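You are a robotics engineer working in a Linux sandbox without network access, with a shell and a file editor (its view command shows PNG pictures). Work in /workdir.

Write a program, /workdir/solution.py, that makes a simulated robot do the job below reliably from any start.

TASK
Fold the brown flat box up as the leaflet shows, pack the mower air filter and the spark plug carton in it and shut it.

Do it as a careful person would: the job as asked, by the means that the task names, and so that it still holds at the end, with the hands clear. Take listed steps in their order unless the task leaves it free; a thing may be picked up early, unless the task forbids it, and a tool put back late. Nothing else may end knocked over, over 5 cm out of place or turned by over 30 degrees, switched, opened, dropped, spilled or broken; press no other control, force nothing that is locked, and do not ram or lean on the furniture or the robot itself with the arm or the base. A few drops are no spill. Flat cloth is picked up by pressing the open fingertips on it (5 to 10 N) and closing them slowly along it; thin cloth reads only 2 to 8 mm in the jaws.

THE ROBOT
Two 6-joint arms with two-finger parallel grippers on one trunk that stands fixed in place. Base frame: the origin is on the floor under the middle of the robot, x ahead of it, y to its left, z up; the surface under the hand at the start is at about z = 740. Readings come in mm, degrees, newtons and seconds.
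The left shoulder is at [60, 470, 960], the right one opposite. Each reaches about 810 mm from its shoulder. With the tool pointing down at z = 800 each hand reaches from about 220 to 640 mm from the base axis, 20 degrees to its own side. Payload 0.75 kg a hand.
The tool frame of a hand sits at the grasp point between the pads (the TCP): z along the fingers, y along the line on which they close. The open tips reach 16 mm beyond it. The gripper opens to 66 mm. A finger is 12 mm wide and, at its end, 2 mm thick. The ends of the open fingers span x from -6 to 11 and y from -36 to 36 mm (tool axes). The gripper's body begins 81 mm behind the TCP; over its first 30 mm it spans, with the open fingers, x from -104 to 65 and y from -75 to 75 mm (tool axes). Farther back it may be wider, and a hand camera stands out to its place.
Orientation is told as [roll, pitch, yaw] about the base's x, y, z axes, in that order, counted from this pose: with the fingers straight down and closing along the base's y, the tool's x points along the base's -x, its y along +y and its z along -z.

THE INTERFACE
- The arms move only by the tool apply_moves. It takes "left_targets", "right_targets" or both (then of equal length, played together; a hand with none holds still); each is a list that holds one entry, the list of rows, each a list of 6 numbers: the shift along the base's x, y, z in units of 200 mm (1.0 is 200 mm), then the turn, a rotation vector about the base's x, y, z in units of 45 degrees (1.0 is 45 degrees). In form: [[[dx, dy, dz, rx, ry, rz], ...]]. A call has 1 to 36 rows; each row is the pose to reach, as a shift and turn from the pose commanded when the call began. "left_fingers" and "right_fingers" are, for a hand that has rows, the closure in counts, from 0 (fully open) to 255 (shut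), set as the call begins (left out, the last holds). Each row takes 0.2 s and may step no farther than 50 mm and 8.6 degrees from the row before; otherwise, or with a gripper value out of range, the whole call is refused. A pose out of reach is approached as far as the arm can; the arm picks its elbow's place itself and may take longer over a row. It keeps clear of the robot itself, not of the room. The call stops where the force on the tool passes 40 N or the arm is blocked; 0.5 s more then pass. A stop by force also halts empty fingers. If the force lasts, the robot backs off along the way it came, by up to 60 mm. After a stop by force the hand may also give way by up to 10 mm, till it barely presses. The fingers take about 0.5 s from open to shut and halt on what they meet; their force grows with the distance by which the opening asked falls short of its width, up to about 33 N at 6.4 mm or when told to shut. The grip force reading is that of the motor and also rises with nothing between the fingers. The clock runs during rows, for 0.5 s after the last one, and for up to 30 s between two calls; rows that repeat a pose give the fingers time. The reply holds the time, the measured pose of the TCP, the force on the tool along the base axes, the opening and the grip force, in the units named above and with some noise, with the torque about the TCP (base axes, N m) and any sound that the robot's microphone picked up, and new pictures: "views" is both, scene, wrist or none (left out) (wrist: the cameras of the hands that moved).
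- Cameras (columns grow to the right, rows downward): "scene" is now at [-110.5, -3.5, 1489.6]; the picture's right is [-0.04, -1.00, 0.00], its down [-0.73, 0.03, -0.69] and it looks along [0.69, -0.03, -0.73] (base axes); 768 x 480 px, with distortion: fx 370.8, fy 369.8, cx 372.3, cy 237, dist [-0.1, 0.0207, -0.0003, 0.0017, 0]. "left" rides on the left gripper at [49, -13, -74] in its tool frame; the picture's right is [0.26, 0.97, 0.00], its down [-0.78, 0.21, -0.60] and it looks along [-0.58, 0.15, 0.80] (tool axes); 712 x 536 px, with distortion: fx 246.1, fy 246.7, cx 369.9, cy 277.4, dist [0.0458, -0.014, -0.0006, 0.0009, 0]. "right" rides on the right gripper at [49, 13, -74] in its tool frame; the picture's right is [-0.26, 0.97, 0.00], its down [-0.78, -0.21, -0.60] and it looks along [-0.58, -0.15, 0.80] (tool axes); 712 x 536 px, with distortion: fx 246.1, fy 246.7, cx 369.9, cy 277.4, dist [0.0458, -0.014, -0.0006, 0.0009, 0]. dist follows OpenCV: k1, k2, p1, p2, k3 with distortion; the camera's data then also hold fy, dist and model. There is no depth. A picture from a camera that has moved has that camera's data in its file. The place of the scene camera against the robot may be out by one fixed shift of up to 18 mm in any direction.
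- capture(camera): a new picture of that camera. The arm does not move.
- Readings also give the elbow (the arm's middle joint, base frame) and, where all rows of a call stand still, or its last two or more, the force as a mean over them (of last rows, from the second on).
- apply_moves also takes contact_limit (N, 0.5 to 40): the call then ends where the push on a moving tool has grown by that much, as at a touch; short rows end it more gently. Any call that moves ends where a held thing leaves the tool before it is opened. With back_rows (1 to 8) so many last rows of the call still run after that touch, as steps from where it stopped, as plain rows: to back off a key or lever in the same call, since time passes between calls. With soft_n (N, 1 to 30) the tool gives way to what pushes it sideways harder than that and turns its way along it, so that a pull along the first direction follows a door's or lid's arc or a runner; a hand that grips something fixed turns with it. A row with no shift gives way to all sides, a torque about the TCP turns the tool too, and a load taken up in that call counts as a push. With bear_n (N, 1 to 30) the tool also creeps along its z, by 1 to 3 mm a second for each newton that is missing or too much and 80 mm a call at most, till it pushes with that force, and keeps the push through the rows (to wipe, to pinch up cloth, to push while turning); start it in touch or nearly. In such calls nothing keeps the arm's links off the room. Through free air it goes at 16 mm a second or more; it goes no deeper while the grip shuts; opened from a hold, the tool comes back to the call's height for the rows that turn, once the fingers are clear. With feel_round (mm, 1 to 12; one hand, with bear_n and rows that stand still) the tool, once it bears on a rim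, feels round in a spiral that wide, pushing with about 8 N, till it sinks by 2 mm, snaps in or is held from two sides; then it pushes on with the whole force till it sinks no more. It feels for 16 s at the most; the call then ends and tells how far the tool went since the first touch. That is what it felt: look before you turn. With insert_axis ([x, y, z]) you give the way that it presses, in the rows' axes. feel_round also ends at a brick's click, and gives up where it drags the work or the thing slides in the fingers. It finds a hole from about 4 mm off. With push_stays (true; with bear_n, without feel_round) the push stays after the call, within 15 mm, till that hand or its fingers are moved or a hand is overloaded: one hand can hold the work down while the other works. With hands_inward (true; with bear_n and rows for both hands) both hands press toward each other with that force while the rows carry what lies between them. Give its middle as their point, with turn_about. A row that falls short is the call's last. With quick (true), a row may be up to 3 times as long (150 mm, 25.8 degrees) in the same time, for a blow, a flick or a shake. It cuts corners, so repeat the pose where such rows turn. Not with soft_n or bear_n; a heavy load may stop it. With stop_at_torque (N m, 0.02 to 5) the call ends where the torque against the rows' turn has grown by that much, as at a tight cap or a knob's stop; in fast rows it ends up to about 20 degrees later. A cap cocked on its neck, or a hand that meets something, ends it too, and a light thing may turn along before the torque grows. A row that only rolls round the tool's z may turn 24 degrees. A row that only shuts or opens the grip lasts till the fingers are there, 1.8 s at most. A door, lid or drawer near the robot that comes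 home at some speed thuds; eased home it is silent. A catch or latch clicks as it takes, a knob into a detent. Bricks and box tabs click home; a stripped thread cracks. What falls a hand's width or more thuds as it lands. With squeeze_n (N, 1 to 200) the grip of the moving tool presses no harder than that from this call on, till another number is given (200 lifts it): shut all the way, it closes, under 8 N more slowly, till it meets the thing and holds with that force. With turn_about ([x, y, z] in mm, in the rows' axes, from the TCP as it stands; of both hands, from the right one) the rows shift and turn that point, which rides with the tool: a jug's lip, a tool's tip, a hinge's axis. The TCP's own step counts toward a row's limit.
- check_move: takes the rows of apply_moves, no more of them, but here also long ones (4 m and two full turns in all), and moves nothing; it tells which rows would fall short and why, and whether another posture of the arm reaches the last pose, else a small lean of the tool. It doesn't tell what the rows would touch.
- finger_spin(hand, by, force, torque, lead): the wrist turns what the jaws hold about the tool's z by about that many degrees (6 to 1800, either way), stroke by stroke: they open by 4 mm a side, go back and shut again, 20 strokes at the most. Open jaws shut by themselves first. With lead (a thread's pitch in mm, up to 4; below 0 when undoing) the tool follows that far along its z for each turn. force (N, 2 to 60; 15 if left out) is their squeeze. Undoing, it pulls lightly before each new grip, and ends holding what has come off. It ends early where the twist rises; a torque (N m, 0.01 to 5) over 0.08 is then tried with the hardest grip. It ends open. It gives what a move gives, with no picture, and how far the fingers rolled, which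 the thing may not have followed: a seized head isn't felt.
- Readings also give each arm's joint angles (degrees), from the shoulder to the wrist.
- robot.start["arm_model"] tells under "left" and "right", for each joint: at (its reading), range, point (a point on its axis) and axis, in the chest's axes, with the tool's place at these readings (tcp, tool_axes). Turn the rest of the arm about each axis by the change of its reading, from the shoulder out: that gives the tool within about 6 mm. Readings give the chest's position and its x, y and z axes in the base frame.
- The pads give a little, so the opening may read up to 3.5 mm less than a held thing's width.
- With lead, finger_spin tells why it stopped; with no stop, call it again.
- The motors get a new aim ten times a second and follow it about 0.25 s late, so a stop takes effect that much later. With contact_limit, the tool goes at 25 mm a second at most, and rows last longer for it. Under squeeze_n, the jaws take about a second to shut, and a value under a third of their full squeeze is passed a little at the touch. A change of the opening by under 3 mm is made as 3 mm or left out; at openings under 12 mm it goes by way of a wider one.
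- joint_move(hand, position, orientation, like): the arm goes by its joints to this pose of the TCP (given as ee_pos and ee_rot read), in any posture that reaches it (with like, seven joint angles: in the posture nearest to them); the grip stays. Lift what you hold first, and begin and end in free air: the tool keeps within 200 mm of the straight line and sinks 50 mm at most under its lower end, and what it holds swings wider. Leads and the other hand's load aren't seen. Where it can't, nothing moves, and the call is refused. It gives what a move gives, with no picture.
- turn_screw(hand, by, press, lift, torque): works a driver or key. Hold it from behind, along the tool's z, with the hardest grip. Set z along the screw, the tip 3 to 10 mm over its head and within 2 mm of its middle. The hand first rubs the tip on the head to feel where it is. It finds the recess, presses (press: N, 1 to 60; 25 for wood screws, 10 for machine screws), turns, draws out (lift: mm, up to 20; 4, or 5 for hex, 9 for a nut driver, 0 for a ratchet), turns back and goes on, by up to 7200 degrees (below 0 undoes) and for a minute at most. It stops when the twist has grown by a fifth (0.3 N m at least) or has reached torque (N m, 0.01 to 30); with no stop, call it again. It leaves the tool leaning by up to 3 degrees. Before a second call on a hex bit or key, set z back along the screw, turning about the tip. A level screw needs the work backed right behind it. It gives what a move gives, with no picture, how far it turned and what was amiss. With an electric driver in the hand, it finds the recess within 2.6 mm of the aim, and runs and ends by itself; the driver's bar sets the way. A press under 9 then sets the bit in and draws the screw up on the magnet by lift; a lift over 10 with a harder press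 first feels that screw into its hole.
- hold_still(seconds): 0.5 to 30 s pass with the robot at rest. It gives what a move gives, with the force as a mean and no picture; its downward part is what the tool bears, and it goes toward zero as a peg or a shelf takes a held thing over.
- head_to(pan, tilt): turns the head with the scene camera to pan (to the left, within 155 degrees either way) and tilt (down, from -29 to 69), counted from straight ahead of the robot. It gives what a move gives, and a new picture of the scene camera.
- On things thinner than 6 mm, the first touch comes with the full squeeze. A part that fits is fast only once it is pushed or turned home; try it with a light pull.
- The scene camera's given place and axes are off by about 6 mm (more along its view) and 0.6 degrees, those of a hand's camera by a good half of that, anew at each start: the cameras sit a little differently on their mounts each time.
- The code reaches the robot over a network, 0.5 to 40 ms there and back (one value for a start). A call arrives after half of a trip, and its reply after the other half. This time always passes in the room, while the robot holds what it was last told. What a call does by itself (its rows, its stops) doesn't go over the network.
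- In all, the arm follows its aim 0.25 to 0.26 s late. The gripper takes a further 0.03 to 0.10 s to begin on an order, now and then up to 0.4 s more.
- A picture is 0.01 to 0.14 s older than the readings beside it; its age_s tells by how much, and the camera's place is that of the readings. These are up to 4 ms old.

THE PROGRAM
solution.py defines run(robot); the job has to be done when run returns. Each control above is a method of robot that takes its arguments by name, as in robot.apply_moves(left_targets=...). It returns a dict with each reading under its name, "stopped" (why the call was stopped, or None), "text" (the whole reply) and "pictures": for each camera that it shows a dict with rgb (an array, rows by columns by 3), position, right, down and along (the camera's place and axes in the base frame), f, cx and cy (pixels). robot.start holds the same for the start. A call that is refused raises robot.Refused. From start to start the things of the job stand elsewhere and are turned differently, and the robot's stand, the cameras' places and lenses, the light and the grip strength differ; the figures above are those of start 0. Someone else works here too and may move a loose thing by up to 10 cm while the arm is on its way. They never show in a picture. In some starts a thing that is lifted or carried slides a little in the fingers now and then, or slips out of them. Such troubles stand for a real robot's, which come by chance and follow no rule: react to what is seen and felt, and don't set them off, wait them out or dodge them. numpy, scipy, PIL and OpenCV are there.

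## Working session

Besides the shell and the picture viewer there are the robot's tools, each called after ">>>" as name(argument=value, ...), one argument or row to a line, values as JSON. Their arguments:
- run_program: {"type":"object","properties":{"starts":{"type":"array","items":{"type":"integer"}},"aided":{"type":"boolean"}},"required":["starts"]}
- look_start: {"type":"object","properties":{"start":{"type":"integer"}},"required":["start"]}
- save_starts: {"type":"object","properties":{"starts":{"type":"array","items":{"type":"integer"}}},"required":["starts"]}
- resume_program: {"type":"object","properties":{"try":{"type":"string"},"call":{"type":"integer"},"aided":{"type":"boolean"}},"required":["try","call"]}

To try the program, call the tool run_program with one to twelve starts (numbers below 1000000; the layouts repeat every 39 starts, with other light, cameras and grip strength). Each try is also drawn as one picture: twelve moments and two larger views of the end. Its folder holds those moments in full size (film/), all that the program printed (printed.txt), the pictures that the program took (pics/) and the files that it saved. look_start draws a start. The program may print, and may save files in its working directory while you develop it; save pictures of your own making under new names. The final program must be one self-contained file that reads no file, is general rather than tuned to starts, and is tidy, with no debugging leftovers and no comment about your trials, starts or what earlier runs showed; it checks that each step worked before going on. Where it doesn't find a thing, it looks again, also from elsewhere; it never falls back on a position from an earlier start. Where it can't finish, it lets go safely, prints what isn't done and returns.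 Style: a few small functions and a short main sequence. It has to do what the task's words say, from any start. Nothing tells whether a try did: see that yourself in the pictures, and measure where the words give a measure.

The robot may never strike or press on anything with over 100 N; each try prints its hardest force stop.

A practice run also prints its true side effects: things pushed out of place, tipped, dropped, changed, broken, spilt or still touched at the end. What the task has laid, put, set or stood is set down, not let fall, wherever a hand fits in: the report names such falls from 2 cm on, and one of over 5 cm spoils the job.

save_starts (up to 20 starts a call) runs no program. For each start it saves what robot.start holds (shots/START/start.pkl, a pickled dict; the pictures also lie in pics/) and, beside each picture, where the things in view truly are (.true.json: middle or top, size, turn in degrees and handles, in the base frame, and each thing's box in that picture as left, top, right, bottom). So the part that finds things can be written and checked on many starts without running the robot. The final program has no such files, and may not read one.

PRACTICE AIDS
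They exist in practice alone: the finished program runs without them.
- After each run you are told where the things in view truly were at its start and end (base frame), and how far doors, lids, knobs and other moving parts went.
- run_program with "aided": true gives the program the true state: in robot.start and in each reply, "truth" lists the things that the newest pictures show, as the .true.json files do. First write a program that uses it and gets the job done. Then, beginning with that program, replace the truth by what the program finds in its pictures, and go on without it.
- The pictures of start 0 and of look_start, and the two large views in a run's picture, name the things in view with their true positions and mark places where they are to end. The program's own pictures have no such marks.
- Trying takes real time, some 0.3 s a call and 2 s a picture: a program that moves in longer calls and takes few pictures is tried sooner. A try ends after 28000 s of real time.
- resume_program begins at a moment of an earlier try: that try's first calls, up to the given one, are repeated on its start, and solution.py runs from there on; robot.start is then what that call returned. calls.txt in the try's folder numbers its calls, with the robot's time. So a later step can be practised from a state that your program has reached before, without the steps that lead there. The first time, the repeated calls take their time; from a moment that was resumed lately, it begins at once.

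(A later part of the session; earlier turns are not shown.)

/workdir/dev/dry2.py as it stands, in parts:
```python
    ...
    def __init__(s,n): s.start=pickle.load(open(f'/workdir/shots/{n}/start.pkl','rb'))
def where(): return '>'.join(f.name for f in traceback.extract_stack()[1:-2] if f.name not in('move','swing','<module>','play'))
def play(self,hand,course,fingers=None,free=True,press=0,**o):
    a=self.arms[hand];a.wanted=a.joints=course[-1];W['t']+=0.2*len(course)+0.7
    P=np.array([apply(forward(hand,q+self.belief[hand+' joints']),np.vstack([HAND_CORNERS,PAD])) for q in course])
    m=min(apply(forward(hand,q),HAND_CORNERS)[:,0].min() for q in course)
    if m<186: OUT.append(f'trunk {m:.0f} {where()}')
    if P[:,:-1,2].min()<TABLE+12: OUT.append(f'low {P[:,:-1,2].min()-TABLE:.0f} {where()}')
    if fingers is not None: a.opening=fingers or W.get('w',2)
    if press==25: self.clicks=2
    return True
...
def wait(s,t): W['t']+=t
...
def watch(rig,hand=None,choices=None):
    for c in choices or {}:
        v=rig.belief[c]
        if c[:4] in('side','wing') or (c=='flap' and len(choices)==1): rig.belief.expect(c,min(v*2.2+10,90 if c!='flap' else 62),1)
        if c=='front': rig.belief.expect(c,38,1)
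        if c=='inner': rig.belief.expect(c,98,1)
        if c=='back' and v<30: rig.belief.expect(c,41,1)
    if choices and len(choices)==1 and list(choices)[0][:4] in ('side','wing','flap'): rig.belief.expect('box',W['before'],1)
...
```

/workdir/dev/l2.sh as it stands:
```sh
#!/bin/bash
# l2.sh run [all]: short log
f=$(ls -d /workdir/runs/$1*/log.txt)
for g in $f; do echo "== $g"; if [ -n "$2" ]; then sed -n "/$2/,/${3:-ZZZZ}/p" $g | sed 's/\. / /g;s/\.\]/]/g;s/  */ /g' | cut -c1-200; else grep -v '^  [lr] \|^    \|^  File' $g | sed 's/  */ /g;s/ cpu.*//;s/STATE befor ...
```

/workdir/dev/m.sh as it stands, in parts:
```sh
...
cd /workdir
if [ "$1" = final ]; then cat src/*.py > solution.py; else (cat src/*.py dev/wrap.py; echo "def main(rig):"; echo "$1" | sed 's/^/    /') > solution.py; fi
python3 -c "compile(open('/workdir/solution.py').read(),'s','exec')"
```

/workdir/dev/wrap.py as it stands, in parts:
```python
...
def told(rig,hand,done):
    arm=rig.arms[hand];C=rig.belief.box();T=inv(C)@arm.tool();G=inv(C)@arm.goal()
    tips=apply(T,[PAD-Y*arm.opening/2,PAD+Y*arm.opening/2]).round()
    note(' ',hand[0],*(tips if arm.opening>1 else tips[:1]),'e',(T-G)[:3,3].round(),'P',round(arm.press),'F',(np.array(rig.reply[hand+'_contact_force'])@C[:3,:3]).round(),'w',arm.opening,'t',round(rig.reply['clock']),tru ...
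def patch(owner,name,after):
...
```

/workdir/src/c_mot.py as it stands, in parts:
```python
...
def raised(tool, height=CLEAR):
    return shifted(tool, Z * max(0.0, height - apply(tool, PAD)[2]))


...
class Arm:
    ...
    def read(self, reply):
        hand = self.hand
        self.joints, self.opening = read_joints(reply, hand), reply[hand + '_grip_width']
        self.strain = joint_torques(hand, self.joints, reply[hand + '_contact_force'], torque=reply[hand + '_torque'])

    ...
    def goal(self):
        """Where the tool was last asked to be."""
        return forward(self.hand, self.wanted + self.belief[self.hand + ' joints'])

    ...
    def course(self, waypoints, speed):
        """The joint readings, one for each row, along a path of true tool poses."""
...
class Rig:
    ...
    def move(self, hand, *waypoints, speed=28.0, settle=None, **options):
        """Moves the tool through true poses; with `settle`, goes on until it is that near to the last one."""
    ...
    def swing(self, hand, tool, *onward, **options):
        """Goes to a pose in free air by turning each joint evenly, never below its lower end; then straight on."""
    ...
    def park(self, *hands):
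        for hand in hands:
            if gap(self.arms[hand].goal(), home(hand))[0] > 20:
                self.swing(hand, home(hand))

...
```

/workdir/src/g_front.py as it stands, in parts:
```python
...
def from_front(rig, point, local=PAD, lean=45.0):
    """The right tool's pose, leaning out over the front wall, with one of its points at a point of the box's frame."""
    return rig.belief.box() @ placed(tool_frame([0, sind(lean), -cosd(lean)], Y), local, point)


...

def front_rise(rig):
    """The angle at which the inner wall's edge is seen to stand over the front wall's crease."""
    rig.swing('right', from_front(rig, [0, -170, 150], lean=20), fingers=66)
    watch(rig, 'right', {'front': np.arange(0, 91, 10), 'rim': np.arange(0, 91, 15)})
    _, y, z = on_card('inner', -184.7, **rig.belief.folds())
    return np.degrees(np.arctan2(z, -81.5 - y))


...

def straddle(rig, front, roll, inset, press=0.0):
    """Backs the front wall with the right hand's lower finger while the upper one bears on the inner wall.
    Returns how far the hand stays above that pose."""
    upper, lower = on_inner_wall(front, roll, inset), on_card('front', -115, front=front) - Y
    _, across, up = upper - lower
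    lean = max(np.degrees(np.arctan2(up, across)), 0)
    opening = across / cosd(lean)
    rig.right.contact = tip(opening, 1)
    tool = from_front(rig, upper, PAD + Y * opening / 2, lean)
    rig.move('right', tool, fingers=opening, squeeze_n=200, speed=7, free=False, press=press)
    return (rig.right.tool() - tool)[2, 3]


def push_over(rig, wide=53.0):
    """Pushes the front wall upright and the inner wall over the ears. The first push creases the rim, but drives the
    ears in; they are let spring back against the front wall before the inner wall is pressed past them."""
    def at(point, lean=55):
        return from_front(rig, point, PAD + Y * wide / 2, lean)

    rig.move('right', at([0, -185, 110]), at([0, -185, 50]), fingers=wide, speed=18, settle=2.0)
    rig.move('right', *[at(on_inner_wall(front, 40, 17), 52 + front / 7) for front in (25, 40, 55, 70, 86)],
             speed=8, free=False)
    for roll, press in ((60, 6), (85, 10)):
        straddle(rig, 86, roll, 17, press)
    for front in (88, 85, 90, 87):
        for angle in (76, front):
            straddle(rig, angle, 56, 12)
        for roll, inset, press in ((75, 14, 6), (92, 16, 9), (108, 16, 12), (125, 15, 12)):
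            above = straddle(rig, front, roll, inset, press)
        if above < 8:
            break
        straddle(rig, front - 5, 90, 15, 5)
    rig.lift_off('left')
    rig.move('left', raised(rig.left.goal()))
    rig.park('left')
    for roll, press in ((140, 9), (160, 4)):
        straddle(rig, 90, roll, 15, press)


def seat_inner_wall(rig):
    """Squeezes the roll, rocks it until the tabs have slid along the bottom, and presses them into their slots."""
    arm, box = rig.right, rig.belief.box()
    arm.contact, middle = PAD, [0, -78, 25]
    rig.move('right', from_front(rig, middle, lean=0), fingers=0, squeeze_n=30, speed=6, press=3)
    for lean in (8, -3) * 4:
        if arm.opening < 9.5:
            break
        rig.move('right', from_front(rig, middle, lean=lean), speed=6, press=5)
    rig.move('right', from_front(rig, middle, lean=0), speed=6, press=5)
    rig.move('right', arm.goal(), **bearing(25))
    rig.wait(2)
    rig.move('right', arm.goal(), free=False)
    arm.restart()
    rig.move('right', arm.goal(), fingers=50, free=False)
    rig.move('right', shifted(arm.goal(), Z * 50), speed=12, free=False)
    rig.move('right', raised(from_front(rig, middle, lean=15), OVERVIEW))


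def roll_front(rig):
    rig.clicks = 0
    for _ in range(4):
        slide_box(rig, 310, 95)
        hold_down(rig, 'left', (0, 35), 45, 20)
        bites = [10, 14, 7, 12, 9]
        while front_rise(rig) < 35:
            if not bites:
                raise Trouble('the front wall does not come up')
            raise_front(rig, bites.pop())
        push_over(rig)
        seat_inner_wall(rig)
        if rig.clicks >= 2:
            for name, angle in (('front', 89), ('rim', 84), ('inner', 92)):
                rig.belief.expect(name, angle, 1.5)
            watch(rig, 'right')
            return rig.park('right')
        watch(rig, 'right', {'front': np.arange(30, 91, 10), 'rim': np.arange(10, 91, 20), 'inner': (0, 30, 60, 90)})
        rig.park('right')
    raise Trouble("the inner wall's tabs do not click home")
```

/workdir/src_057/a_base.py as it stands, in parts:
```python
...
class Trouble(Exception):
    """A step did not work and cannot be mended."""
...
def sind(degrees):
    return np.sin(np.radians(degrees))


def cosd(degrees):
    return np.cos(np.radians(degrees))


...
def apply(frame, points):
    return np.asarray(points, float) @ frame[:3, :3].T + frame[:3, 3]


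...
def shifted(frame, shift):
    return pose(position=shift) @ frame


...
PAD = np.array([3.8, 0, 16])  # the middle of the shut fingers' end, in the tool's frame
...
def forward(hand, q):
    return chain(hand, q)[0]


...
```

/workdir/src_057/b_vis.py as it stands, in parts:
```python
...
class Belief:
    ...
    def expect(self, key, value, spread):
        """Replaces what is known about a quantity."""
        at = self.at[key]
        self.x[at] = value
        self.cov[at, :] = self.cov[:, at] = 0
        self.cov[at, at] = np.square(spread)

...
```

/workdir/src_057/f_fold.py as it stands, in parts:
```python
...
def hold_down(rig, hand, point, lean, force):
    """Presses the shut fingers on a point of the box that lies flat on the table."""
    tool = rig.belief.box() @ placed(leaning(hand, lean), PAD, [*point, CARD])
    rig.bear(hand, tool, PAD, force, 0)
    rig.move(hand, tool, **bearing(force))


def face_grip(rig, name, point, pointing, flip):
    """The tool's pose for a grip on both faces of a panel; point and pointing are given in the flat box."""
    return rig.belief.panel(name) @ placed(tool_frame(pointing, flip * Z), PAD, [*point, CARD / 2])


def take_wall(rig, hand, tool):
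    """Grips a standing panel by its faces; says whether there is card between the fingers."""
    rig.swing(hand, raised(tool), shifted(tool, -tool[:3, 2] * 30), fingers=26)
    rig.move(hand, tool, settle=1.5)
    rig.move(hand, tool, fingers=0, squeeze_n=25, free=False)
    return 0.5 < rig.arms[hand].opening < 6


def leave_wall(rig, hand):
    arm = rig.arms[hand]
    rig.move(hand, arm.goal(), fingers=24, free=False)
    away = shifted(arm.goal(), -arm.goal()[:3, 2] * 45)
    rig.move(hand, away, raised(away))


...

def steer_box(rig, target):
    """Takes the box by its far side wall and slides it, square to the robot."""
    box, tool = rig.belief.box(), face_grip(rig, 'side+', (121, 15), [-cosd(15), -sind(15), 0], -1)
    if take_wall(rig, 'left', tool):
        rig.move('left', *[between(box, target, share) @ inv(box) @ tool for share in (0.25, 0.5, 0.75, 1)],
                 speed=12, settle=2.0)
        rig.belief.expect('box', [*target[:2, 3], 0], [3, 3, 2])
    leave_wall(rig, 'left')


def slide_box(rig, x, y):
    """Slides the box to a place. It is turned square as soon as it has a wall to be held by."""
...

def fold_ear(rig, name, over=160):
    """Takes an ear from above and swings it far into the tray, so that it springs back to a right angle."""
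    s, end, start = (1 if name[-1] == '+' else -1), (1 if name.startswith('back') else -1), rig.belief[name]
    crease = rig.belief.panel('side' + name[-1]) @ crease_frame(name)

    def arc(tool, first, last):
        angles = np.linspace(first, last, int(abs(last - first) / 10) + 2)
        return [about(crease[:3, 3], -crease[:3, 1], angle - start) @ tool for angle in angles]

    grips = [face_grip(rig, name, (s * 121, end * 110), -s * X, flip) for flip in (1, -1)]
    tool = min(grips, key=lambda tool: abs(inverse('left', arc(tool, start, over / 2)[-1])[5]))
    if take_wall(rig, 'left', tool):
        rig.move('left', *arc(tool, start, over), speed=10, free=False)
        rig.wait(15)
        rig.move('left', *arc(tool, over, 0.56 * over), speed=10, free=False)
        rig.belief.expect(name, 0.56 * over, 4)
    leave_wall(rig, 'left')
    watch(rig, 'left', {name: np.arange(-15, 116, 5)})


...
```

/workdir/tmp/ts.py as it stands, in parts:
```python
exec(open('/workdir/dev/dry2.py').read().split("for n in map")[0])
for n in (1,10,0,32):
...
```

```bash
cd /workdir
for s in 057_start19 057_start6 055_start19 055_start6; do echo $s; grep "^LOOK" runs/$s/log.txt | grep -o "TRUE.*" | grep -o "side[+-]=[0-9.]*" | tr '\n' ' '; echo; done; dev/l2.sh 057_start19 'before pinch side+' 'before slide' | head -62 | cut -c1-130
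```

```text
057_start19

057_start6

055_start19
side+=30 
055_start6

== /workdir/runs/057_start19/log.txt
STATE before pinch side+ 0 49.2 141.66666666666669 call 98 clock 178.3 real 142
 l [80 -0 37] [146 -1 34] e [-0 -1 4] P 0 F [-0 -1 2] w 65.9 t 182 
 l [80 1 8] [145 1 4] e [-1 1 -1] P 0 F [0 1 4] w 65.9 t 184 
 l [80 1 5] [145 1 2] e [-1 1 2] P 0 F [-4 3 8] w 65.7 t 185 
 l [81 1 4] [146 1 1] e [-1 1 1] P 24 F [-2 -1 26] w 65.0 t 186 
 l [85 1 4] [141 1 1] e [2 1 1] P 24 F [ 7 -6 18] w 56.1 t 187 B[364, 198, 741]15
 l [86 2 4] [128 2 18] e [ 2 2 -0] P 24 F [ 2 -5 23] w 44.9 t 189 B[361, 198, 741]15 side+=3.5
 l [85 1 5] [129 1 19] e [5 1 2] P 7 F [2 0 5] w 45.6 t 194 
 l [80 1 4] [144 0 22] e [-1 1 1] P 7 F [-7 6 11] w 65.7 t 196 B[356, 197, 741]15
 l [92 2 21] [155 1 38] e [ 1 2 -3] P 0 F [-1 1 -5] w 65.7 t 197 B[356, 197, 742]15
 l [ 45 -3 175] [111 -3 176] e [ 3 -3 5] P 0 F [ 5 -6 -2] w 65.7 t 200 
LOOK [14, 15] ok 219/2 147/10 [351.6 196.5 14.8] side+=4 | TRUE B[356, 197, 742]15 cpu 1.8
STATE before pinch side+ 0 49.2 141.66666666666669 call 111 clock 199.8 real 163
 l [79 2 36] [145 2 33] e [-1 2 3] P 0 F [ 1 -1 2] w 65.7 t 204 
 l [82 -0 10] [148 -0 7] e [ 1 -0 1] P 0 F [-5 5 2] w 65.7 t 207 
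 l [82 -1 5] [148 -1 2] e [ 1 -1 2] P 0 F [-6 7 6] w 65.4 t 208 
 l [83 -1 4] [148 -1 1] e [ 2 -1 1] P 24 F [ 2 -3 22] w 65.0 t 210 B[356, 197, 741]15
 l [86 -1 4] [141 -1 1] e [ 3 -1 1] P 24 F [ 5 -3 20] w 55.6 t 211 B[358, 197, 741]15
 l [87 -0 4] [133 0 20] e [5 0 1] P 24 F [ 4 -3 24] w 49.0 t 213 B[354, 197, 741]15 side+=23.7
 l [85 -0 5] [130 -0 20] e [ 3 -0 1] P 7 F [ 1 -1 4] w 46.8 t 218 B[351, 196, 741]14 side+=8.3
 l [83 -2 5] [146 -2 21] e [-4 -2 1] P 7 F [-6 4 8] w 65.9 t 219 B[349, 195, 741]14
 l [91 -0 24] [155 -1 41] e [ 0 -1 0] P 0 F [-0 -0 -4] w 65.8 t 221 B[350, 196, 742]14
 l [ 45 -5 176] [110 -4 177] e [ 3 -4 7] P 0 F [ 5 -6 -1] w 65.8 t 223 
LOOK [16, 17] ok 196/2 152/9 [344.6 195 14.2] side+=9 | TRUE B[350, 196, 742]14 cpu 1.7
STATE before pinch side+ 0 49.2 141.66666666666669 call 125 clock 223.4 real 189
 l [81 2 37] [146 2 36] e [-3 2 4] P 0 F [ 1 -1 3] w 65.8 t 228 
 l [85 -0 9] [151 -0 8] e [ 2 -0 0] P 0 F [ 5 -6 -3] w 65.8 t 231 
 l [84 0 4] [150 0 3] e [1 0 1] P 0 F [-2 4 7] w 65.8 t 232 B[350, 196, 741]14
 l [84 0 4] [150 0 3] e [1 0 1] P 21 F [ 6 -4 23] w 65.7 t 234 
 l [84 1 4] [139 0 3] e [0 1 1] P 21 F [ 4 -3 16] w 55.4 t 235 
 l [84 1 4] [136 1 15] e [2 1 1] P 21 F [ 8 -8 13] w 52.9 t 237 B[348, 195, 741]14 side+=22.3
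 l [87 2 5] [129 3 24] e [3 3 1] P 21 F [ 1 -3 21] w 45.4 t 238 B[344, 195, 741]14 side+=27.6
 l [86 2 5] [122 2 32] e [5 2 2] P 21 F [ 5 -1 20] w 45.1 t 240 side+=39.8
 l [85 2 5] [114 2 39] e [4 2 2] P 21 F [-0 4 27] w 44.9 t 242 side+=52.5
 l [86 2 9] [110 2 37] e [1 2 1] P 7 F [-1 1 1] w 36.8 t 247 B[342, 195, 741]14 side+=26.5
 l [91 1 5] [142 0 30] e [-1 1 2] P 7 F [-7 8 11] w 56.6 t 249 B[347, 194, 742]14 side+=23.9
 l [91 1 5] [155 1 21] e [-5 1 1] P 7 F [-7 6 10] w 65.8 t 251 B[348, 194, 742]15
 l [92 2 24] [155 2 40] e [-1 2 -0] P 0 F [-1 0 -4] w 65.7 t 252 B[348, 195, 742]15
 l [ 44 -4 177] [110 -4 178] e [ 3 -3 8] P 0 F [ 6 -5 -1] w 65.7 t 255 
LOOK [18, 19] ok 186/3 148/11 [343.8 193.9 15.2] side+=22 | TRUE B[348, 195, 742]15 cpu 1.6
STATE before pinch side+ 0 49.2 141.66666666666669 call 144 clock 254.7 real 219
 l [77 1 34] [143 2 33] e [-3 1 1] P 0 F [ 0 -0 3] w 65.7 t 259 
 l [81 0 9] [147 0 8] e [ 1 0 -0] P 0 F [-4 5 4] w 65.7 t 261 
 l [81 0 4] [147 0 3] e [1 0 1] P 0 F [-4 5 5] w 65.7 t 262 B[348, 195, 741]15
 l [82 -0 4] [147 -0 3] e [ 1 -0 1] P 21 F [ 0 0 17] w 65.7 t 264 B[349, 195, 741]15
 l [83 -0 4] [135 -0 3] e [ 0 -0 1] P 21 F [ 5 -5 14] w 52.6 t 265 
 l [86 0 4] [129 1 14] e [4 1 1] P 21 F [ 1 -0 25] w 44.1 t 267 B[347, 195, 741]15 side+=41.5
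 l [88 0 5] [124 0 22] e [8 0 1] P 21 F [ 5 -2 23] w 39.6 t 269 B[346, 195, 741]15 side+=54.6
 l [87 0 5] [118 0 29] e [9 0 2] P 21 F [ 4 -0 23] w 39.1 t 271 side+=68.0
 l [86 -0 5] [111 0 34] e [8 0 2] P 21 F [ 0 4 27] w 38.4 t 272 B[346, 194, 741]15 side+=81.2
STOP stopped in row 2 (left hand): the held thing left the tool; the commanded pose is now the measured one
 l [85 -0 5] [103 -0 26] e [ 4 -0 -2] P 21 F [ 6 -5 13] w 27.2 t 274 B[347, 196, 741]15 side+=102.4
 l [85 1 4] [96 1 17] e [ 3 1 -3] P 21 F [-2 5 28] w 16.9 t 276 B[346, 196, 741]15 side+=116.2
 l [82 2 5] [94 2 18] e [3 1 0] P 7 F [4 0 8] w 18.1 t 290 B[343, 195, 741]15 side+=115.0
 l [83 -1 5] [110 -1 26] e [-1 -1 1] P 7 F [-5 4 11] w 33.6 t 291 B[345, 193, 741]15 side+=83.4
 l [87 -1 5] [137 -0 30] e [-2 -1 2] P 7 F [-4 5 4] w 55.6 t 293 B[347, 193, 741]15 side+=68.1
 l [88 -0 4] [152 0 21] e [-6 -1 0] P 7 F [-5 5 5] w 65.7 t 295 
 l [88 -1 26] [151 -1 42] e [-2 -1 2] P 0 F [-0 0 -5] w 65.7 t 296 B[348, 193, 742]15
 l [ 44 -3 176] [110 -2 177] e [ 2 -2 7] P 0 F [ 4 -3 -1] w 65.7 t 299 
LOOK [20, 21] ok 184/5 141/2 [342.6 192.2 15.5] side+=69 | TRUE B[348, 193, 742]15 cpu 1.7
STATE before pinch side+ 0 49.2 141.66666666666669 call 166 clock 298.8 real 265
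```

```bash
cd /workdir
python3 - <<'E'
s=open('src/f_fold.py').read()
s=s.replace('''def steer_box(rig, target):
    """Takes the box by its far side wall and slides it, square to the robot."""
    box, tool = rig.belief.box(), face_grip(rig, 'side+', (121, 15), [-cosd(15), -sind(15), 0], -1)
''','''def far_wall_grip(rig):
    return face_grip(rig, 'side+', (121, 15), [-cosd(15), -sind(15), 0], -1)


def steer_box(rig, target):
    """Takes the box by its far side wall and slides it, square to the robot."""
    box, tool = rig.belief.box(), far_wall_grip(rig)
''')
open('src/f_fold.py','w').write(s)
s=open('src/g_front.py').read()
a=s.index('def front_rise');b=s.index('def straddle')
s=s[:a]+'''def watch_front(rig, choices=None):
    rig.swing('right', from_front(rig, [0, -170, 150], lean=20))
    watch(rig, 'right', choices)


def raise_front(rig):
    """The left hand tips the box up by its far wall, so that the right hand's lower finger gets under the inner
    wall's edge. With the box pressed down again, that finger lifts the front wall."""
    def at(angle, radius=88.0):
        return from_front(rig, [60, -81.5 - radius * cosd(angle), 3 + radius * sind(angle)], PAD - Y * 12, 50)

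    grip, rig.left.contact = far_wall_grip(rig), PAD
    if take_wall(rig, 'left', grip):
        rig.swing('right', raised(at(0, 120)), at(0, 120), fingers=24, settle=1.5)
        rig.move('left', shifted(grip, Z * 18), speed=8, free=False)
        rig.move('right', at(0), speed=6, free=False)
        rig.move('left', grip, speed=8, press=18)
        rig.move('right', *map(at, range(10, 95, 12)), speed=8, free=False)
        rig.wait(10)
        rig.move('right', at(75), at(55), at(45, 130), speed=15, free=False)
        rig.move('left', grip, free=False)
    leave_wall(rig, 'left')
    watch_front(rig, {'front': np.arange(0, 71, 5)})


'''+s[b:]
s=s.replace('''        for roll, inset, press in ((75, 14, 6), (92, 16, 9), (108, 16, 12), (125, 15, 12)):
            above = straddle(rig, front, roll, inset, press)
''','''        for roll, inset, press in ((78, 26, 10), (100, 38, 24), (104, 16, 12), (125, 15, 12)):
            above = straddle(rig, front, roll, inset, press)
            if press > 20:
                rig.wait(6)
''')
a=s.index('def roll_front')
s=s[:a]+'''def roll_front(rig):
    rig.clicks = 0
    for _ in range(6):
        slide_box(rig, 310, 95)
        if rig.belief['front'] < 35:
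            raise_front(rig)
            continue
        hold_down(rig, 'left', (0, 35), 45, 20)
        watch_front(rig)
        push_over(rig)
        seat_inner_wall(rig)
        if rig.clicks >= 2:
            for name, angle in (('front', 89), ('rim', 84), ('inner', 94), ('front ear+', 90), ('front ear-', 90)):
                rig.belief.expect(name, angle, 1.5)
            watch(rig, 'right', {name: (84, 89) for name in ('side+', 'side-')})
            return rig.park('right')
        watch_front(rig, {'front': (45, 55, 70, 88), 'rim': (30, 55, 80), 'inner': (0, 30, 60, 90)})
        rig.park('right')
    raise Trouble("the inner wall's tabs do not click home")
'''
open('src/g_front.py','w').write(s)
s=open('dev/wrap.py').read()
s=s.replace("'w',arm.opening,'t'","'w',arm.opening,*(['g',round(g)] if (g:=rig.reply[hand+'_grasp_force'])>3 and arm.opening>.5 else []),'t'")
open('dev/wrap.py','w').write(s)
s=open('dev/dry2.py').read()
s=s.replace("    if fingers is not None: a.opening","""    o2=self.arms['left' if hand=='right' else 'right'];Q=apply(o2.goal(),hand_points(o2.opening))
    if np.linalg.norm(a.goal()[:3,3]-o2.goal()[:3,3])<400:
        from scipy.spatial import cKDTree
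        d=cKDTree(Q).query(np.vstack([apply(forward(hand,q+self.belief[hand+' joints']),hand_points(a.opening if fingers is None else fingers)) for q in course[::2]+course[-1:]]))[0].min()
        if d<float(os.environ.get('H',12)): OUT.append(f'hands {d:.0f} {where()}')
    if fingers is not None: a.opening""")
s=s.replace("def where()","""def blk(*r): return np.stack(np.meshgrid(*[np.linspace(a,b,int(abs(b-a)/7)+2) for a,b in r]),-1).reshape(-1,3)
BODY=np.vstack([blk((-28,28),(-75,75),(-81,-111)),blk((30,65),(-26,26),(-70,-100)),blk((-104,-40),(-23,23),(-95,-160)),blk((-30,30),(-30,30),(-111,-200))])
def hand_points(w): return np.vstack([BODY,[(x,s*(w/2+t*min(1+.42*d,22)),16-d) for d in range(0,98,6) for s in(1,-1) for t in(0,1) for x in(-1.2-.18*d,4,8.85+.2*d+(15 if d>65 else 0))]])
def where()""",1)
open('dev/dry2.py','w').write(s)
E
H=25 python3 dev/dry2.py 0 19 2>&1 | tail; dev/m.sh 'auto(rig);rig.clicks=0;slide_box(rig,310,95);raise_front(rig);hold_down(rig,"left",(0,35),45,20);watch_front(rig);push_over(rig);seat_inner_wall(rig)'
```

```text
0 1198 hands 12 fold_ears>fold_ear; hands 25 roll_front>raise_front
19 1244 drag; hands 12 fold_ears>fold_ear; hands 25 roll_front>raise_front
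```

>>> resume_program(
  try="057_start19",
  call=392,
  aided=true,
)

```text
start 19: the program ran to its end; ended at 929 s after 71 calls; force stops 0; side effects: none; picture: runs/060_start19/film.png
truly, at the start (base frame, mm): brown flat box middle [455.0, 212.0, 741.0], turned 11.0 degrees; mower air filter middle [493.0, -66.0, 750.0], turned 143.0 degrees; brown flat box inside top [455.0, 214.0, 743.0], turned 11.0 degrees; spark plug carton middle [347.0, -91.0, 751.0], turned -104.0 degrees; brown flat box back wall middle [434.0, 317.0, 741.0], turned to -0.0 degrees (shut 90.0, open 0.0); brown flat box left back ear middle [321.0, 293.0, 741.0], turned to 0.0 degrees (shut 90.0, open 0.0); brown flat box lid middle [414.0, 416.0, 741.0], turned to 0.0 degrees (shut 90.0, open 0.0); brown flat box left front ear middle [363.0, 84.0, 741.0], turned to -0.0 degrees (shut 90.0, open 0.0); brown flat box left lid wing middle [310.0, 398.0, 741.0], turned to 0.0 degrees (shut 90.0, open 0.0); brown flat box right back ear middle [548.0, 339.0, 741.0], turned to 0.0 degrees (shut 90.0, open 0.0); brown flat box left side middle [341.0, 189.0, 741.0], turned to 0.0 degrees (shut 90.0, open 0.0); brown flat box inner wall middle [488.0, 54.0, 741.0], turned to 0.0 degrees (shut 90.0, open 0.0); brown flat box right lid wing middle [517.0, 440.0, 741.0], turned to 0.0 degrees (shut 90.0, open 0.0); brown flat box wall top middle [482.0, 81.0, 741.0], turned to -0.0 degrees (shut 90.0, open 0.0); brown flat box front wall middle [476.0, 108.0, 741.0], turned to -0.0 degrees (shut 90.0, open 0.0); brown flat box right side middle [569.0, 236.0, 741.0], turned to 0.0 degrees (shut 90.0, open 0.0)
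truly, at the end (base frame, mm): brown flat box middle [314.0, 104.0, 742.0], turned 0.0 degrees; mower air filter middle [485.0, -287.0, 750.0], turned 90.0 degrees; brown flat box inside top [314.0, 105.0, 743.0], turned 0.0 degrees; spark plug carton middle [306.0, -286.0, 751.0], turned 90.0 degrees; brown flat box wall top middle [313.0, 25.0, 791.0], turned to 81.7 degrees (shut 90.0, open 0.0); brown flat box inner wall middle [313.0, 29.0, 767.0], turned to 97.4 degrees (shut 90.0, open 0.0); brown flat box front wall middle [313.0, 22.0, 766.0], turned to 89.5 degrees (shut 90.0, open 0.0); brown flat box right front ear middle [376.0, 25.0, 767.0], turned to 89.6 degrees (shut 90.0, open 0.0); brown flat box left front ear middle [251.0, 26.0, 767.0], turned to 89.6 degrees (shut 90.0, open 0.0); brown flat box right side middle [406.0, 103.0, 766.0], turned to 88.8 degrees (shut 90.0, open 0.0); brown flat box left side middle [222.0, 104.0, 766.0], turned to 88.8 degrees (shut 90.0, open 0.0); brown flat box right back ear middle [379.0, 182.0, 767.0], turned to 89.2 degrees (shut 90.0, open 0.0); brown flat box left back ear middle [250.0, 182.0, 767.0], turned to 90.3 degrees (shut 90.0, open 0.0); brown flat box lid flap middle [316.0, 407.0, 742.0], turned to 0.0 degrees (shut 90.0, open 0.0); brown flat box back wall middle [315.0, 210.0, 742.0], turned to -0.1 degrees (shut 90.0, open 0.0); brown flat box lid middle [316.0, 311.0, 741.0], turned to 0.1 degrees (shut 90.0, open 0.0)
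truly, parts that move: brown flat box back wall turns from 90 (shut) to 0 (open) degrees: -0 at the start, -1.3 to 0.4 on the way, -0.1 at the end; brown flat box left back ear turns from 90 (shut) to 0 (open) degrees: 0 at the start, 0 to 90.3 on the way, 90.3 at the end; brown flat box lid turns from 90 (shut) to 0 (open) degrees: 0 at the start, -0.3 to 0.1 on the way, 0.1 at the end; brown flat box left front ear turns from 90 (shut) to 0 (open) degrees: -0 at the start, -0 to 122.7 on the way, 89.6 at the end; brown flat box left lid wing turns from 90 (shut) to 0 (open) degrees: 0 at the start, 0 to 0.1 on the way, 0.1 at the end; brown flat box right back ear turns from 90 (shut) to 0 (open) degrees: 0 at the start, 0 to 89.4 on the way, 89.2 at the end; brown flat box left side turns from 90 (shut) to 0 (open) degrees: 0 at the start, 0 to 91.6 on the way, 88.8 at the end; brown flat box inner wall turns from 90 (shut) to 0 (open) degrees: 0 at the start, 0 to 109 on the way, 97.4 at the end
done
```

```bash
cd /workdir && dev/l2.sh 060_start19 'before raise_front' | sed 's/front ear/fe/g;s/back ear/be/g' | cut -c1-165
```

```text
== /workdir/runs/060_start19/log.txt
STATE before raise_front call 402 clock 803.1 real 25
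 l [89 21 65] [115 21 61] e [ 1 -2 3] P 0 F [ 1 -1 3] w 26.7 t 806 
 l [83 15 33] [109 15 29] e [-0 0 0] P 0 F [2 1 2] w 26.7 t 807 
 l [95 15 29] [97 15 29] e [-1 0 -2] P 0 F [ 0 -1 2] w 2.1 g 22 t 808 
 r [ 61 -202 3] [ 61 -186 21] e [ 1 -0 -0] P 0 F [-3 -2 0] w 23.9 t 815 B[314, 95, 741]-1
 l [93 16 44] [95 16 44] e [-2 1 -4] P 0 F [-1 -0 -4] w 1.8 g 33 t 816 B[313, 96, 749]-1t5 side+=75.3
 r [ 62 -172 2] [ 62 -156 20] e [ 2 -2 -1] P 0 F [-4 -5 4] w 23.9 t 818 B[313, 95, 750]-1t5
 l [92 18 29] [94 18 28] e [-3 3 -2] P 18 F [ 2 -0 20] w 2.0 g 33 t 820 B[311, 98, 742]-1 front=4.4 rim=2.1 inner=1.7 side+=79.1
 r [ 64 -78 89] [ 64 -63 107] e [ 4 -3 -2] P 0 F [-5 -8 2] w 24.1 t 825 B[311, 98, 741]-1 front=86.6 rim=6.8 inner=5.9
 r [ 62 -172 96] [ 61 -157 114] e [1 1 1] P 0 F [ 5 5 -4] w 23.9 t 838 front=49.8 rim=1.4 inner=1.4
 l [93 17 29] [94 17 28] e [-3 2 -2] P 0 F [-2 3 8] w 1.8 g 33 t 839 B[312, 97, 741]-1
 l [81 17 29] [104 17 25] e [-4 2 -3] P 0 F [-3 4 2] w 23.8 t 840 B[312, 97, 742]-1
 l [ 90 27 108] [113 27 104] e [-1 1 -4] P 0 F [-0 -0 -4] w 23.8 t 843 
 r [ 3 -183 146] [ 3 -160 154] e [ 3 -2 0] P 0 F [-1 -1 -5] w 23.9 t 845 
LOOK [2, 3] ok 310/1 203/6 [306.9 96.7 -0.4] front=51 | TRUE B[312, 97, 742]-1 cpu 1.3
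 l [ 1 35 34] e [1 0 1] P 0 F [-4 3 5] w 0.0 t 850 
 l [ 1 35 9] e [ 1 -0 -0] P 0 F [-2 2 3] w 0.0 t 852 
 l [ 2 32 7] e [ 2 -3 4] P 0 F [-2 2 9] w 0.0 t 853 B[312, 96, 741]-1
 l [ 1 32 7] e [ 1 -3 4] P 20 F [-2 0 22] w 0.0 t 854 
 l [ 1 32 7] e [ 1 -3 4] P 20 F [-0 0 21] w 0.0 t 855 
 r [ 2 -179 151] [ 2 -157 159] e [2 2 5] P 0 F [ 2 1 -2] w 23.9 t 856 
LOOK [4, 5] ok 276/1 198/2 [306.9 95.5 -0.4] | TRUE B[312, 96, 741]-1 cpu 0.3
STATE before push_over call 428 clock 856.5 real 103
 r [ 1 -215 8] [ 1 -184 51] e [1 1 1] P 0 F [-1 -1 -4] w 53.1 t 861 
 r [ 3 -90 35] [ 2 -67 83] e [ 3 -2 1] P 0 F [-4 -8 5] w 53.1 t 866 front=93.0 rim=12.0 inner=9.5 fe+=105.9 side-=82.0 fe-=114.2
 r [ 2 -90 34] [ 2 -59 73] e [ 2 -3 -1] P 6 F [-1 -5 3] w 49.4 t 867 front=94.8 rim=27.8 inner=11.9 fe+=120.8 side-=78.9 fe-=122.7
 r [ 2 -91 34] [ 2 -54 58] e [ 2 -5 -1] P 10 F [ -4 -10 11] w 44.5 t 870 rim=59.7 side+=78.0 fe+=123.1 fe-=121.2
 r [ 1 -92 35] [ 0 -67 84] e [0 0 1] P 0 F [1 1 2] w 54.5 t 872 front=83.9 rim=36.1 inner=3.4 fe+=89.4 side-=78.0 fe-=90.2
 r [ 3 -86 36] [ 3 -52 78] e [ 3 -1 1] P 0 F [-0 -4 -1] w 54.5 t 874 front=92.0 rim=38.9 inner=7.9 fe+=99.0 fe-=99.0
 r [ 1 -88 34] [ 1 -58 60] e [ 1 -2 -0] P 10 F [-1 -2 7] w 39.3 t 876 front=92.7 rim=58.0 inner=8.8 side+=80.6 fe+=106.9 side-=80.5 fe-=107.0
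 r [ 1 -89 33] [ 1 -69 50] e [ 1 -3 -2] P 24 F [ 1 3 14] w 26.0 g 5 t 877 front=82.6 rim=94.8 side+=91.3 fe+=101.5 side-=91.2 fe-=101.0
 r [ 1 -90 32] [ 1 -50 42] e [ 1 -4 -3] P 12 F [-4 -8 9] w 41.4 t 886 front=88.5 rim=96.8 inner=13.5 fe+=94.8 fe-=94.8
 r [ 1 -87 33] [ 1 -51 33] e [ 1 -2 -1] P 12 F [-4 -7 7] w 36.5 t 888 inner=30.8 fe+=92.0 fe-=92.1
 l [ 0 35 47] e [ 0 -1 -1] P 0 F [ 4 -2 -6] w 0.0 t 890 inner=33.2
 l [ 1 38 113] e [1 3 3] P 0 F [-0 -1 -5] w 0.0 t 892 
 l [ 30 309 244] e [3 4 0] P 0 F [ 1 -0 -4] w 0.0 t 897 
STOP stopped in row 4 (right hand): the held thing left the tool; the commanded pose is now the measured one
 r [ 1 -83 28] [ 1 -52 28] e [1 1 1] P 9 F [2 2 8] w 30.9 g 3 t 900 front=89.2 rim=98.0 inner=38.7 fe+=91.4 fe-=91.5
 r [ 1 -79 26] [ 1 -57 27] e [1 5 6] P 4 F [ 4 10 3] w 22.4 g 5 t 901 B[312, 100, 741]-1 inner=52.4 fe-=90.9
STATE before seat_inner_wall call 446 clock 900.9 real 173
 r [ 0 -81 27] [ 0 -64 28] e [0 5 3] P 3 F [ 5 12 -0] w 17.2 g 32 t 902 B[312, 98, 742]-1 rim=96.7 inner=62.5 fe+=89.6 fe-=89.6
 r [ 0 -82 27] [ -0 -66 29] e [-0 4 3] P 5 F [4 8 3] w 16.4 g 31 t 904 B[311, 97, 743]-1t1 rim=96.1 inner=63.3 back=-1.3
 r [ 2 -84 31] [ 2 -67 30] e [1 2 5] P 5 F [ -6 -12 6] w 16.8 g 32 t 906 B[313, 95, 742]-1 back=0.4
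 r [ 2 -82 29] [ 2 -67 32] e [1 3 6] P 5 F [3 6 4] w 15.1 g 26 t 907 B[313, 97, 742]-1 rim=92.4 inner=68.5 side+=89.4 side-=89.5
 r [ 2 -82 32] [ 2 -67 31] e [2 3 7] P 5 F [ -5 -11 7] w 15.5 g 28 t 909 B[313, 97, 741]-1
 r [ 2 -81 32] [ 2 -67 34] e [2 4 8] P 5 F [4 6 6] w 13.7 g 22 t 911 B[313, 98, 742]-1 rim=86.2 inner=77.7
 r [ 2 -81 33] [ 2 -67 32] e [2 4 8] P 5 F [ -6 -12 8] w 14.6 g 25 t 912 B[313, 98, 741]-1 side-=88.9
 r [ 2 -80 31] [ 2 -68 33] e [2 4 7] P 5 F [4 5 5] w 12.6 g 32 t 915 B[313, 99, 742]-1 rim=79.6 inner=87.9 side+=88.5
 r [ 2 -81 32] [ 2 -68 32] e [1 3 7] P 5 F [ -6 -11 8] w 12.7 g 33 t 916 B[313, 98, 741]-1 front=90.5 rim=75.2 inner=92.5 fe+=91.5 fe-=91.2
 r [ 2 -78 32] [ 2 -69 32] e [2 5 7] P 5 F [4 9 4] w 9.1 g 31 t 918 B[313, 101, 742]-1 front=89.9 rim=69.4 inner=109.0 fe+=89.9 side-=88.2 fe-=89.9
HEARD click, click
 r [ 2 -77 30] [ 2 -68 31] e [2 5 6] P 25 F [-3 -6 27] w 8.5 g 33 t 919 rim=81.1 inner=99.3 side-=88.8
 r [ 3 -75 31] [ 3 -67 31] e [3 6 6] P 0 F [0 1 3] w 8.5 g 33 t 924 B[314, 104, 742]0t1 rim=81.7 back=-0.9
 r [ 3 -96 30] [ 3 -46 32] e [0 0 0] P 0 F [-3 -5 0] w 50.4 t 925 B[314, 104, 742]0 inner=97.4 back=-0.1
 r [ 3 -97 74] [ 3 -47 76] e [-0 -1 -6] P 0 F [-1 -1 -3] w 50.4 t 927 
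 r [ 0 -101 160] [ 0 -53 173] e [ 0 1 -3] P 0 F [ 5 10 1] w 50.4 t 929 
DONE
STATE before end call 462 clock 928.8 real 226
PEEK [6] 
```

```bash
cd /workdir
python3 - <<'E'
s=open('src/g_front.py').read()
s=s.replace("straddle(rig, angle, 56, 12)","straddle(rig, angle, 46, 12)")
s=s.replace("(104, 16, 12), (125, 15, 12))","(104, 16, 12), (125, 12, 12))")
s=s.replace("""    for roll, press in ((140, 9), (160, 4)):
        straddle(rig, 90, roll, 15, press)
""","""    for roll, inset in ((138, 5), (152, 5)):
        straddle(rig, 90, roll, inset, 9)
""")
s=s.replace("[0, -78, 25]","[0, -78, 13]").replace("fingers=0, squeeze_n=30, speed=6, press=3","fingers=0, speed=6, press=3")
s=s.replace("for lean in (8, -3) * 4:","for lean in (8, -3) * 6:")
open('src/g_front.py','w').write(s)
s=open('src/f_fold.py').read()
s=s.replace('''def fold_ear(rig, name, over=160):
    """Takes an ear from above and swings it far into the tray, so that it springs back to a right angle."""
    s, end, start = (1 if name[-1] == '+' else -1), (1 if name.startswith('back') else -1), rig.belief[name]
''','''def fold_ear(rig, name):
    """Takes an ear from above and swings it far into the tray, so that it springs back to a right angle; a front
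    ear to a little less, so that it will lie close against the front wall."""
    s, start = (1 if name[-1] == '+' else -1), rig.belief[name]
    end, over = (1, 160) if name.startswith('back') else (-1, 147)
''')
s=s.replace("< 72","< 66")
open('src/f_fold.py','w').write(s)
E
python3 dev/dry2.py 0 19 2>&1 | tail; dev/m.sh 'auto(rig);steps(rig,roll_front)'
```

```text
19 1244 drag
```

>>> resume_program(
  try="057_start19",
  call=392,
  aided=true,
)

```text
start 19: the program ran to its end; ended at 1870 s after 571 calls; force stops 2, the hardest at 40 N; side effects: none; picture: runs/061_start19/film.png
truly, at the start (base frame, mm): brown flat box middle [455.0, 212.0, 741.0], turned 11.0 degrees; mower air filter middle [493.0, -66.0, 750.0], turned 143.0 degrees; brown flat box inside top [455.0, 214.0, 743.0], turned 11.0 degrees; spark plug carton middle [347.0, -91.0, 751.0], turned -104.0 degrees; brown flat box back wall middle [434.0, 317.0, 741.0], turned to -0.0 degrees (shut 90.0, open 0.0); brown flat box left back ear middle [321.0, 293.0, 741.0], turned to 0.0 degrees (shut 90.0, open 0.0); brown flat box lid middle [414.0, 416.0, 741.0], turned to 0.0 degrees (shut 90.0, open 0.0); brown flat box left front ear middle [363.0, 84.0, 741.0], turned to -0.0 degrees (shut 90.0, open 0.0); brown flat box left lid wing middle [310.0, 398.0, 741.0], turned to 0.0 degrees (shut 90.0, open 0.0); brown flat box right back ear middle [548.0, 339.0, 741.0], turned to 0.0 degrees (shut 90.0, open 0.0); brown flat box left side middle [341.0, 189.0, 741.0], turned to 0.0 degrees (shut 90.0, open 0.0); brown flat box inner wall middle [488.0, 54.0, 741.0], turned to 0.0 degrees (shut 90.0, open 0.0); brown flat box right lid wing middle [517.0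, 440.0, 741.0], turned to 0.0 degrees (shut 90.0, open 0.0); brown flat box wall top middle [482.0, 81.0, 741.0], turned to -0.0 degrees (shut 90.0, open 0.0); brown flat box front wall middle [476.0, 108.0, 741.0], turned to -0.0 degrees (shut 90.0, open 0.0); brown flat box right side middle [569.0, 236.0, 741.0], turned to 0.0 degrees (shut 90.0, open 0.0)
truly, at the end (base frame, mm): brown flat box middle [372.0, 36.0, 741.0], turned -2.0 degrees; mower air filter middle [394.0, 43.0, 753.0], turned 89.0 degrees; brown flat box inside top [372.0, 38.0, 743.0], turned -2.0 degrees; brown flat box back wall middle [374.0, 119.0, 766.0], turned to 87.6 degrees (shut 90.0, open 0.0); brown flat box right back ear middle [438.0, 113.0, 765.0], turned to 89.5 degrees (shut 90.0, open 0.0); brown flat box wall top middle [370.0, -42.0, 791.0], turned to 89.7 degrees (shut 90.0, open 0.0); brown flat box lid middle [372.0, 43.0, 787.0], turned to 94.9 degrees (shut 90.0, open 0.0); brown flat box front wall middle [370.0, -45.0, 766.0], turned to 89.4 degrees (shut 90.0, open 0.0); brown flat box left lid wing middle [286.0, 43.0, 768.0], turned to 92.5 degrees (shut 90.0, open 0.0); brown flat box inner wall middle [370.0, -38.0, 766.0], turned to 89.4 degrees (shut 90.0, open 0.0); brown flat box right front ear middle [432.0, -44.0, 765.0], turned to 89.6 degrees (shut 90.0, open 0.0); brown flat box left side middle [280.0, 39.0, 766.0], turned to 89.7 degrees (shut 90.0, open 0.0)
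truly, parts that move: brown flat box back wall turns from 90 (shut) to 0 (open) degrees: -0 at the start, -0.9 to 90.5 on the way, 87.6 at the end; brown flat box left back ear turns from 90 (shut) to 0 (open) degrees: 0 at the start, 0 to 90.3 on the way, 90.1 at the end; brown flat box lid turns from 90 (shut) to 0 (open) degrees: 0 at the start, -1.4 to 94.9 on the way, 94.9 at the end; brown flat box left front ear turns from 90 (shut) to 0 (open) degrees: -0 at the start, -0 to 120 on the way, 89.6 at the end; brown flat box left lid wing turns from 90 (shut) to 0 (open) degrees: 0 at the start, 0 to 155.1 on the way, 92.5 at the end; brown flat box right back ear turns from 90 (shut) to 0 (open) degrees: 0 at the start, 0 to 90 on the way, 89.5 at the end; brown flat box left side turns from 90 (shut) to 0 (open) degrees: 0 at the start, 0 to 90.7 on the way, 89.7 at the end; brown flat box inner wall turns from 90 (shut) to 0 (open) degrees: 0 at the start, 0 to 108.6 on the way, 89.4 at the end
done
```

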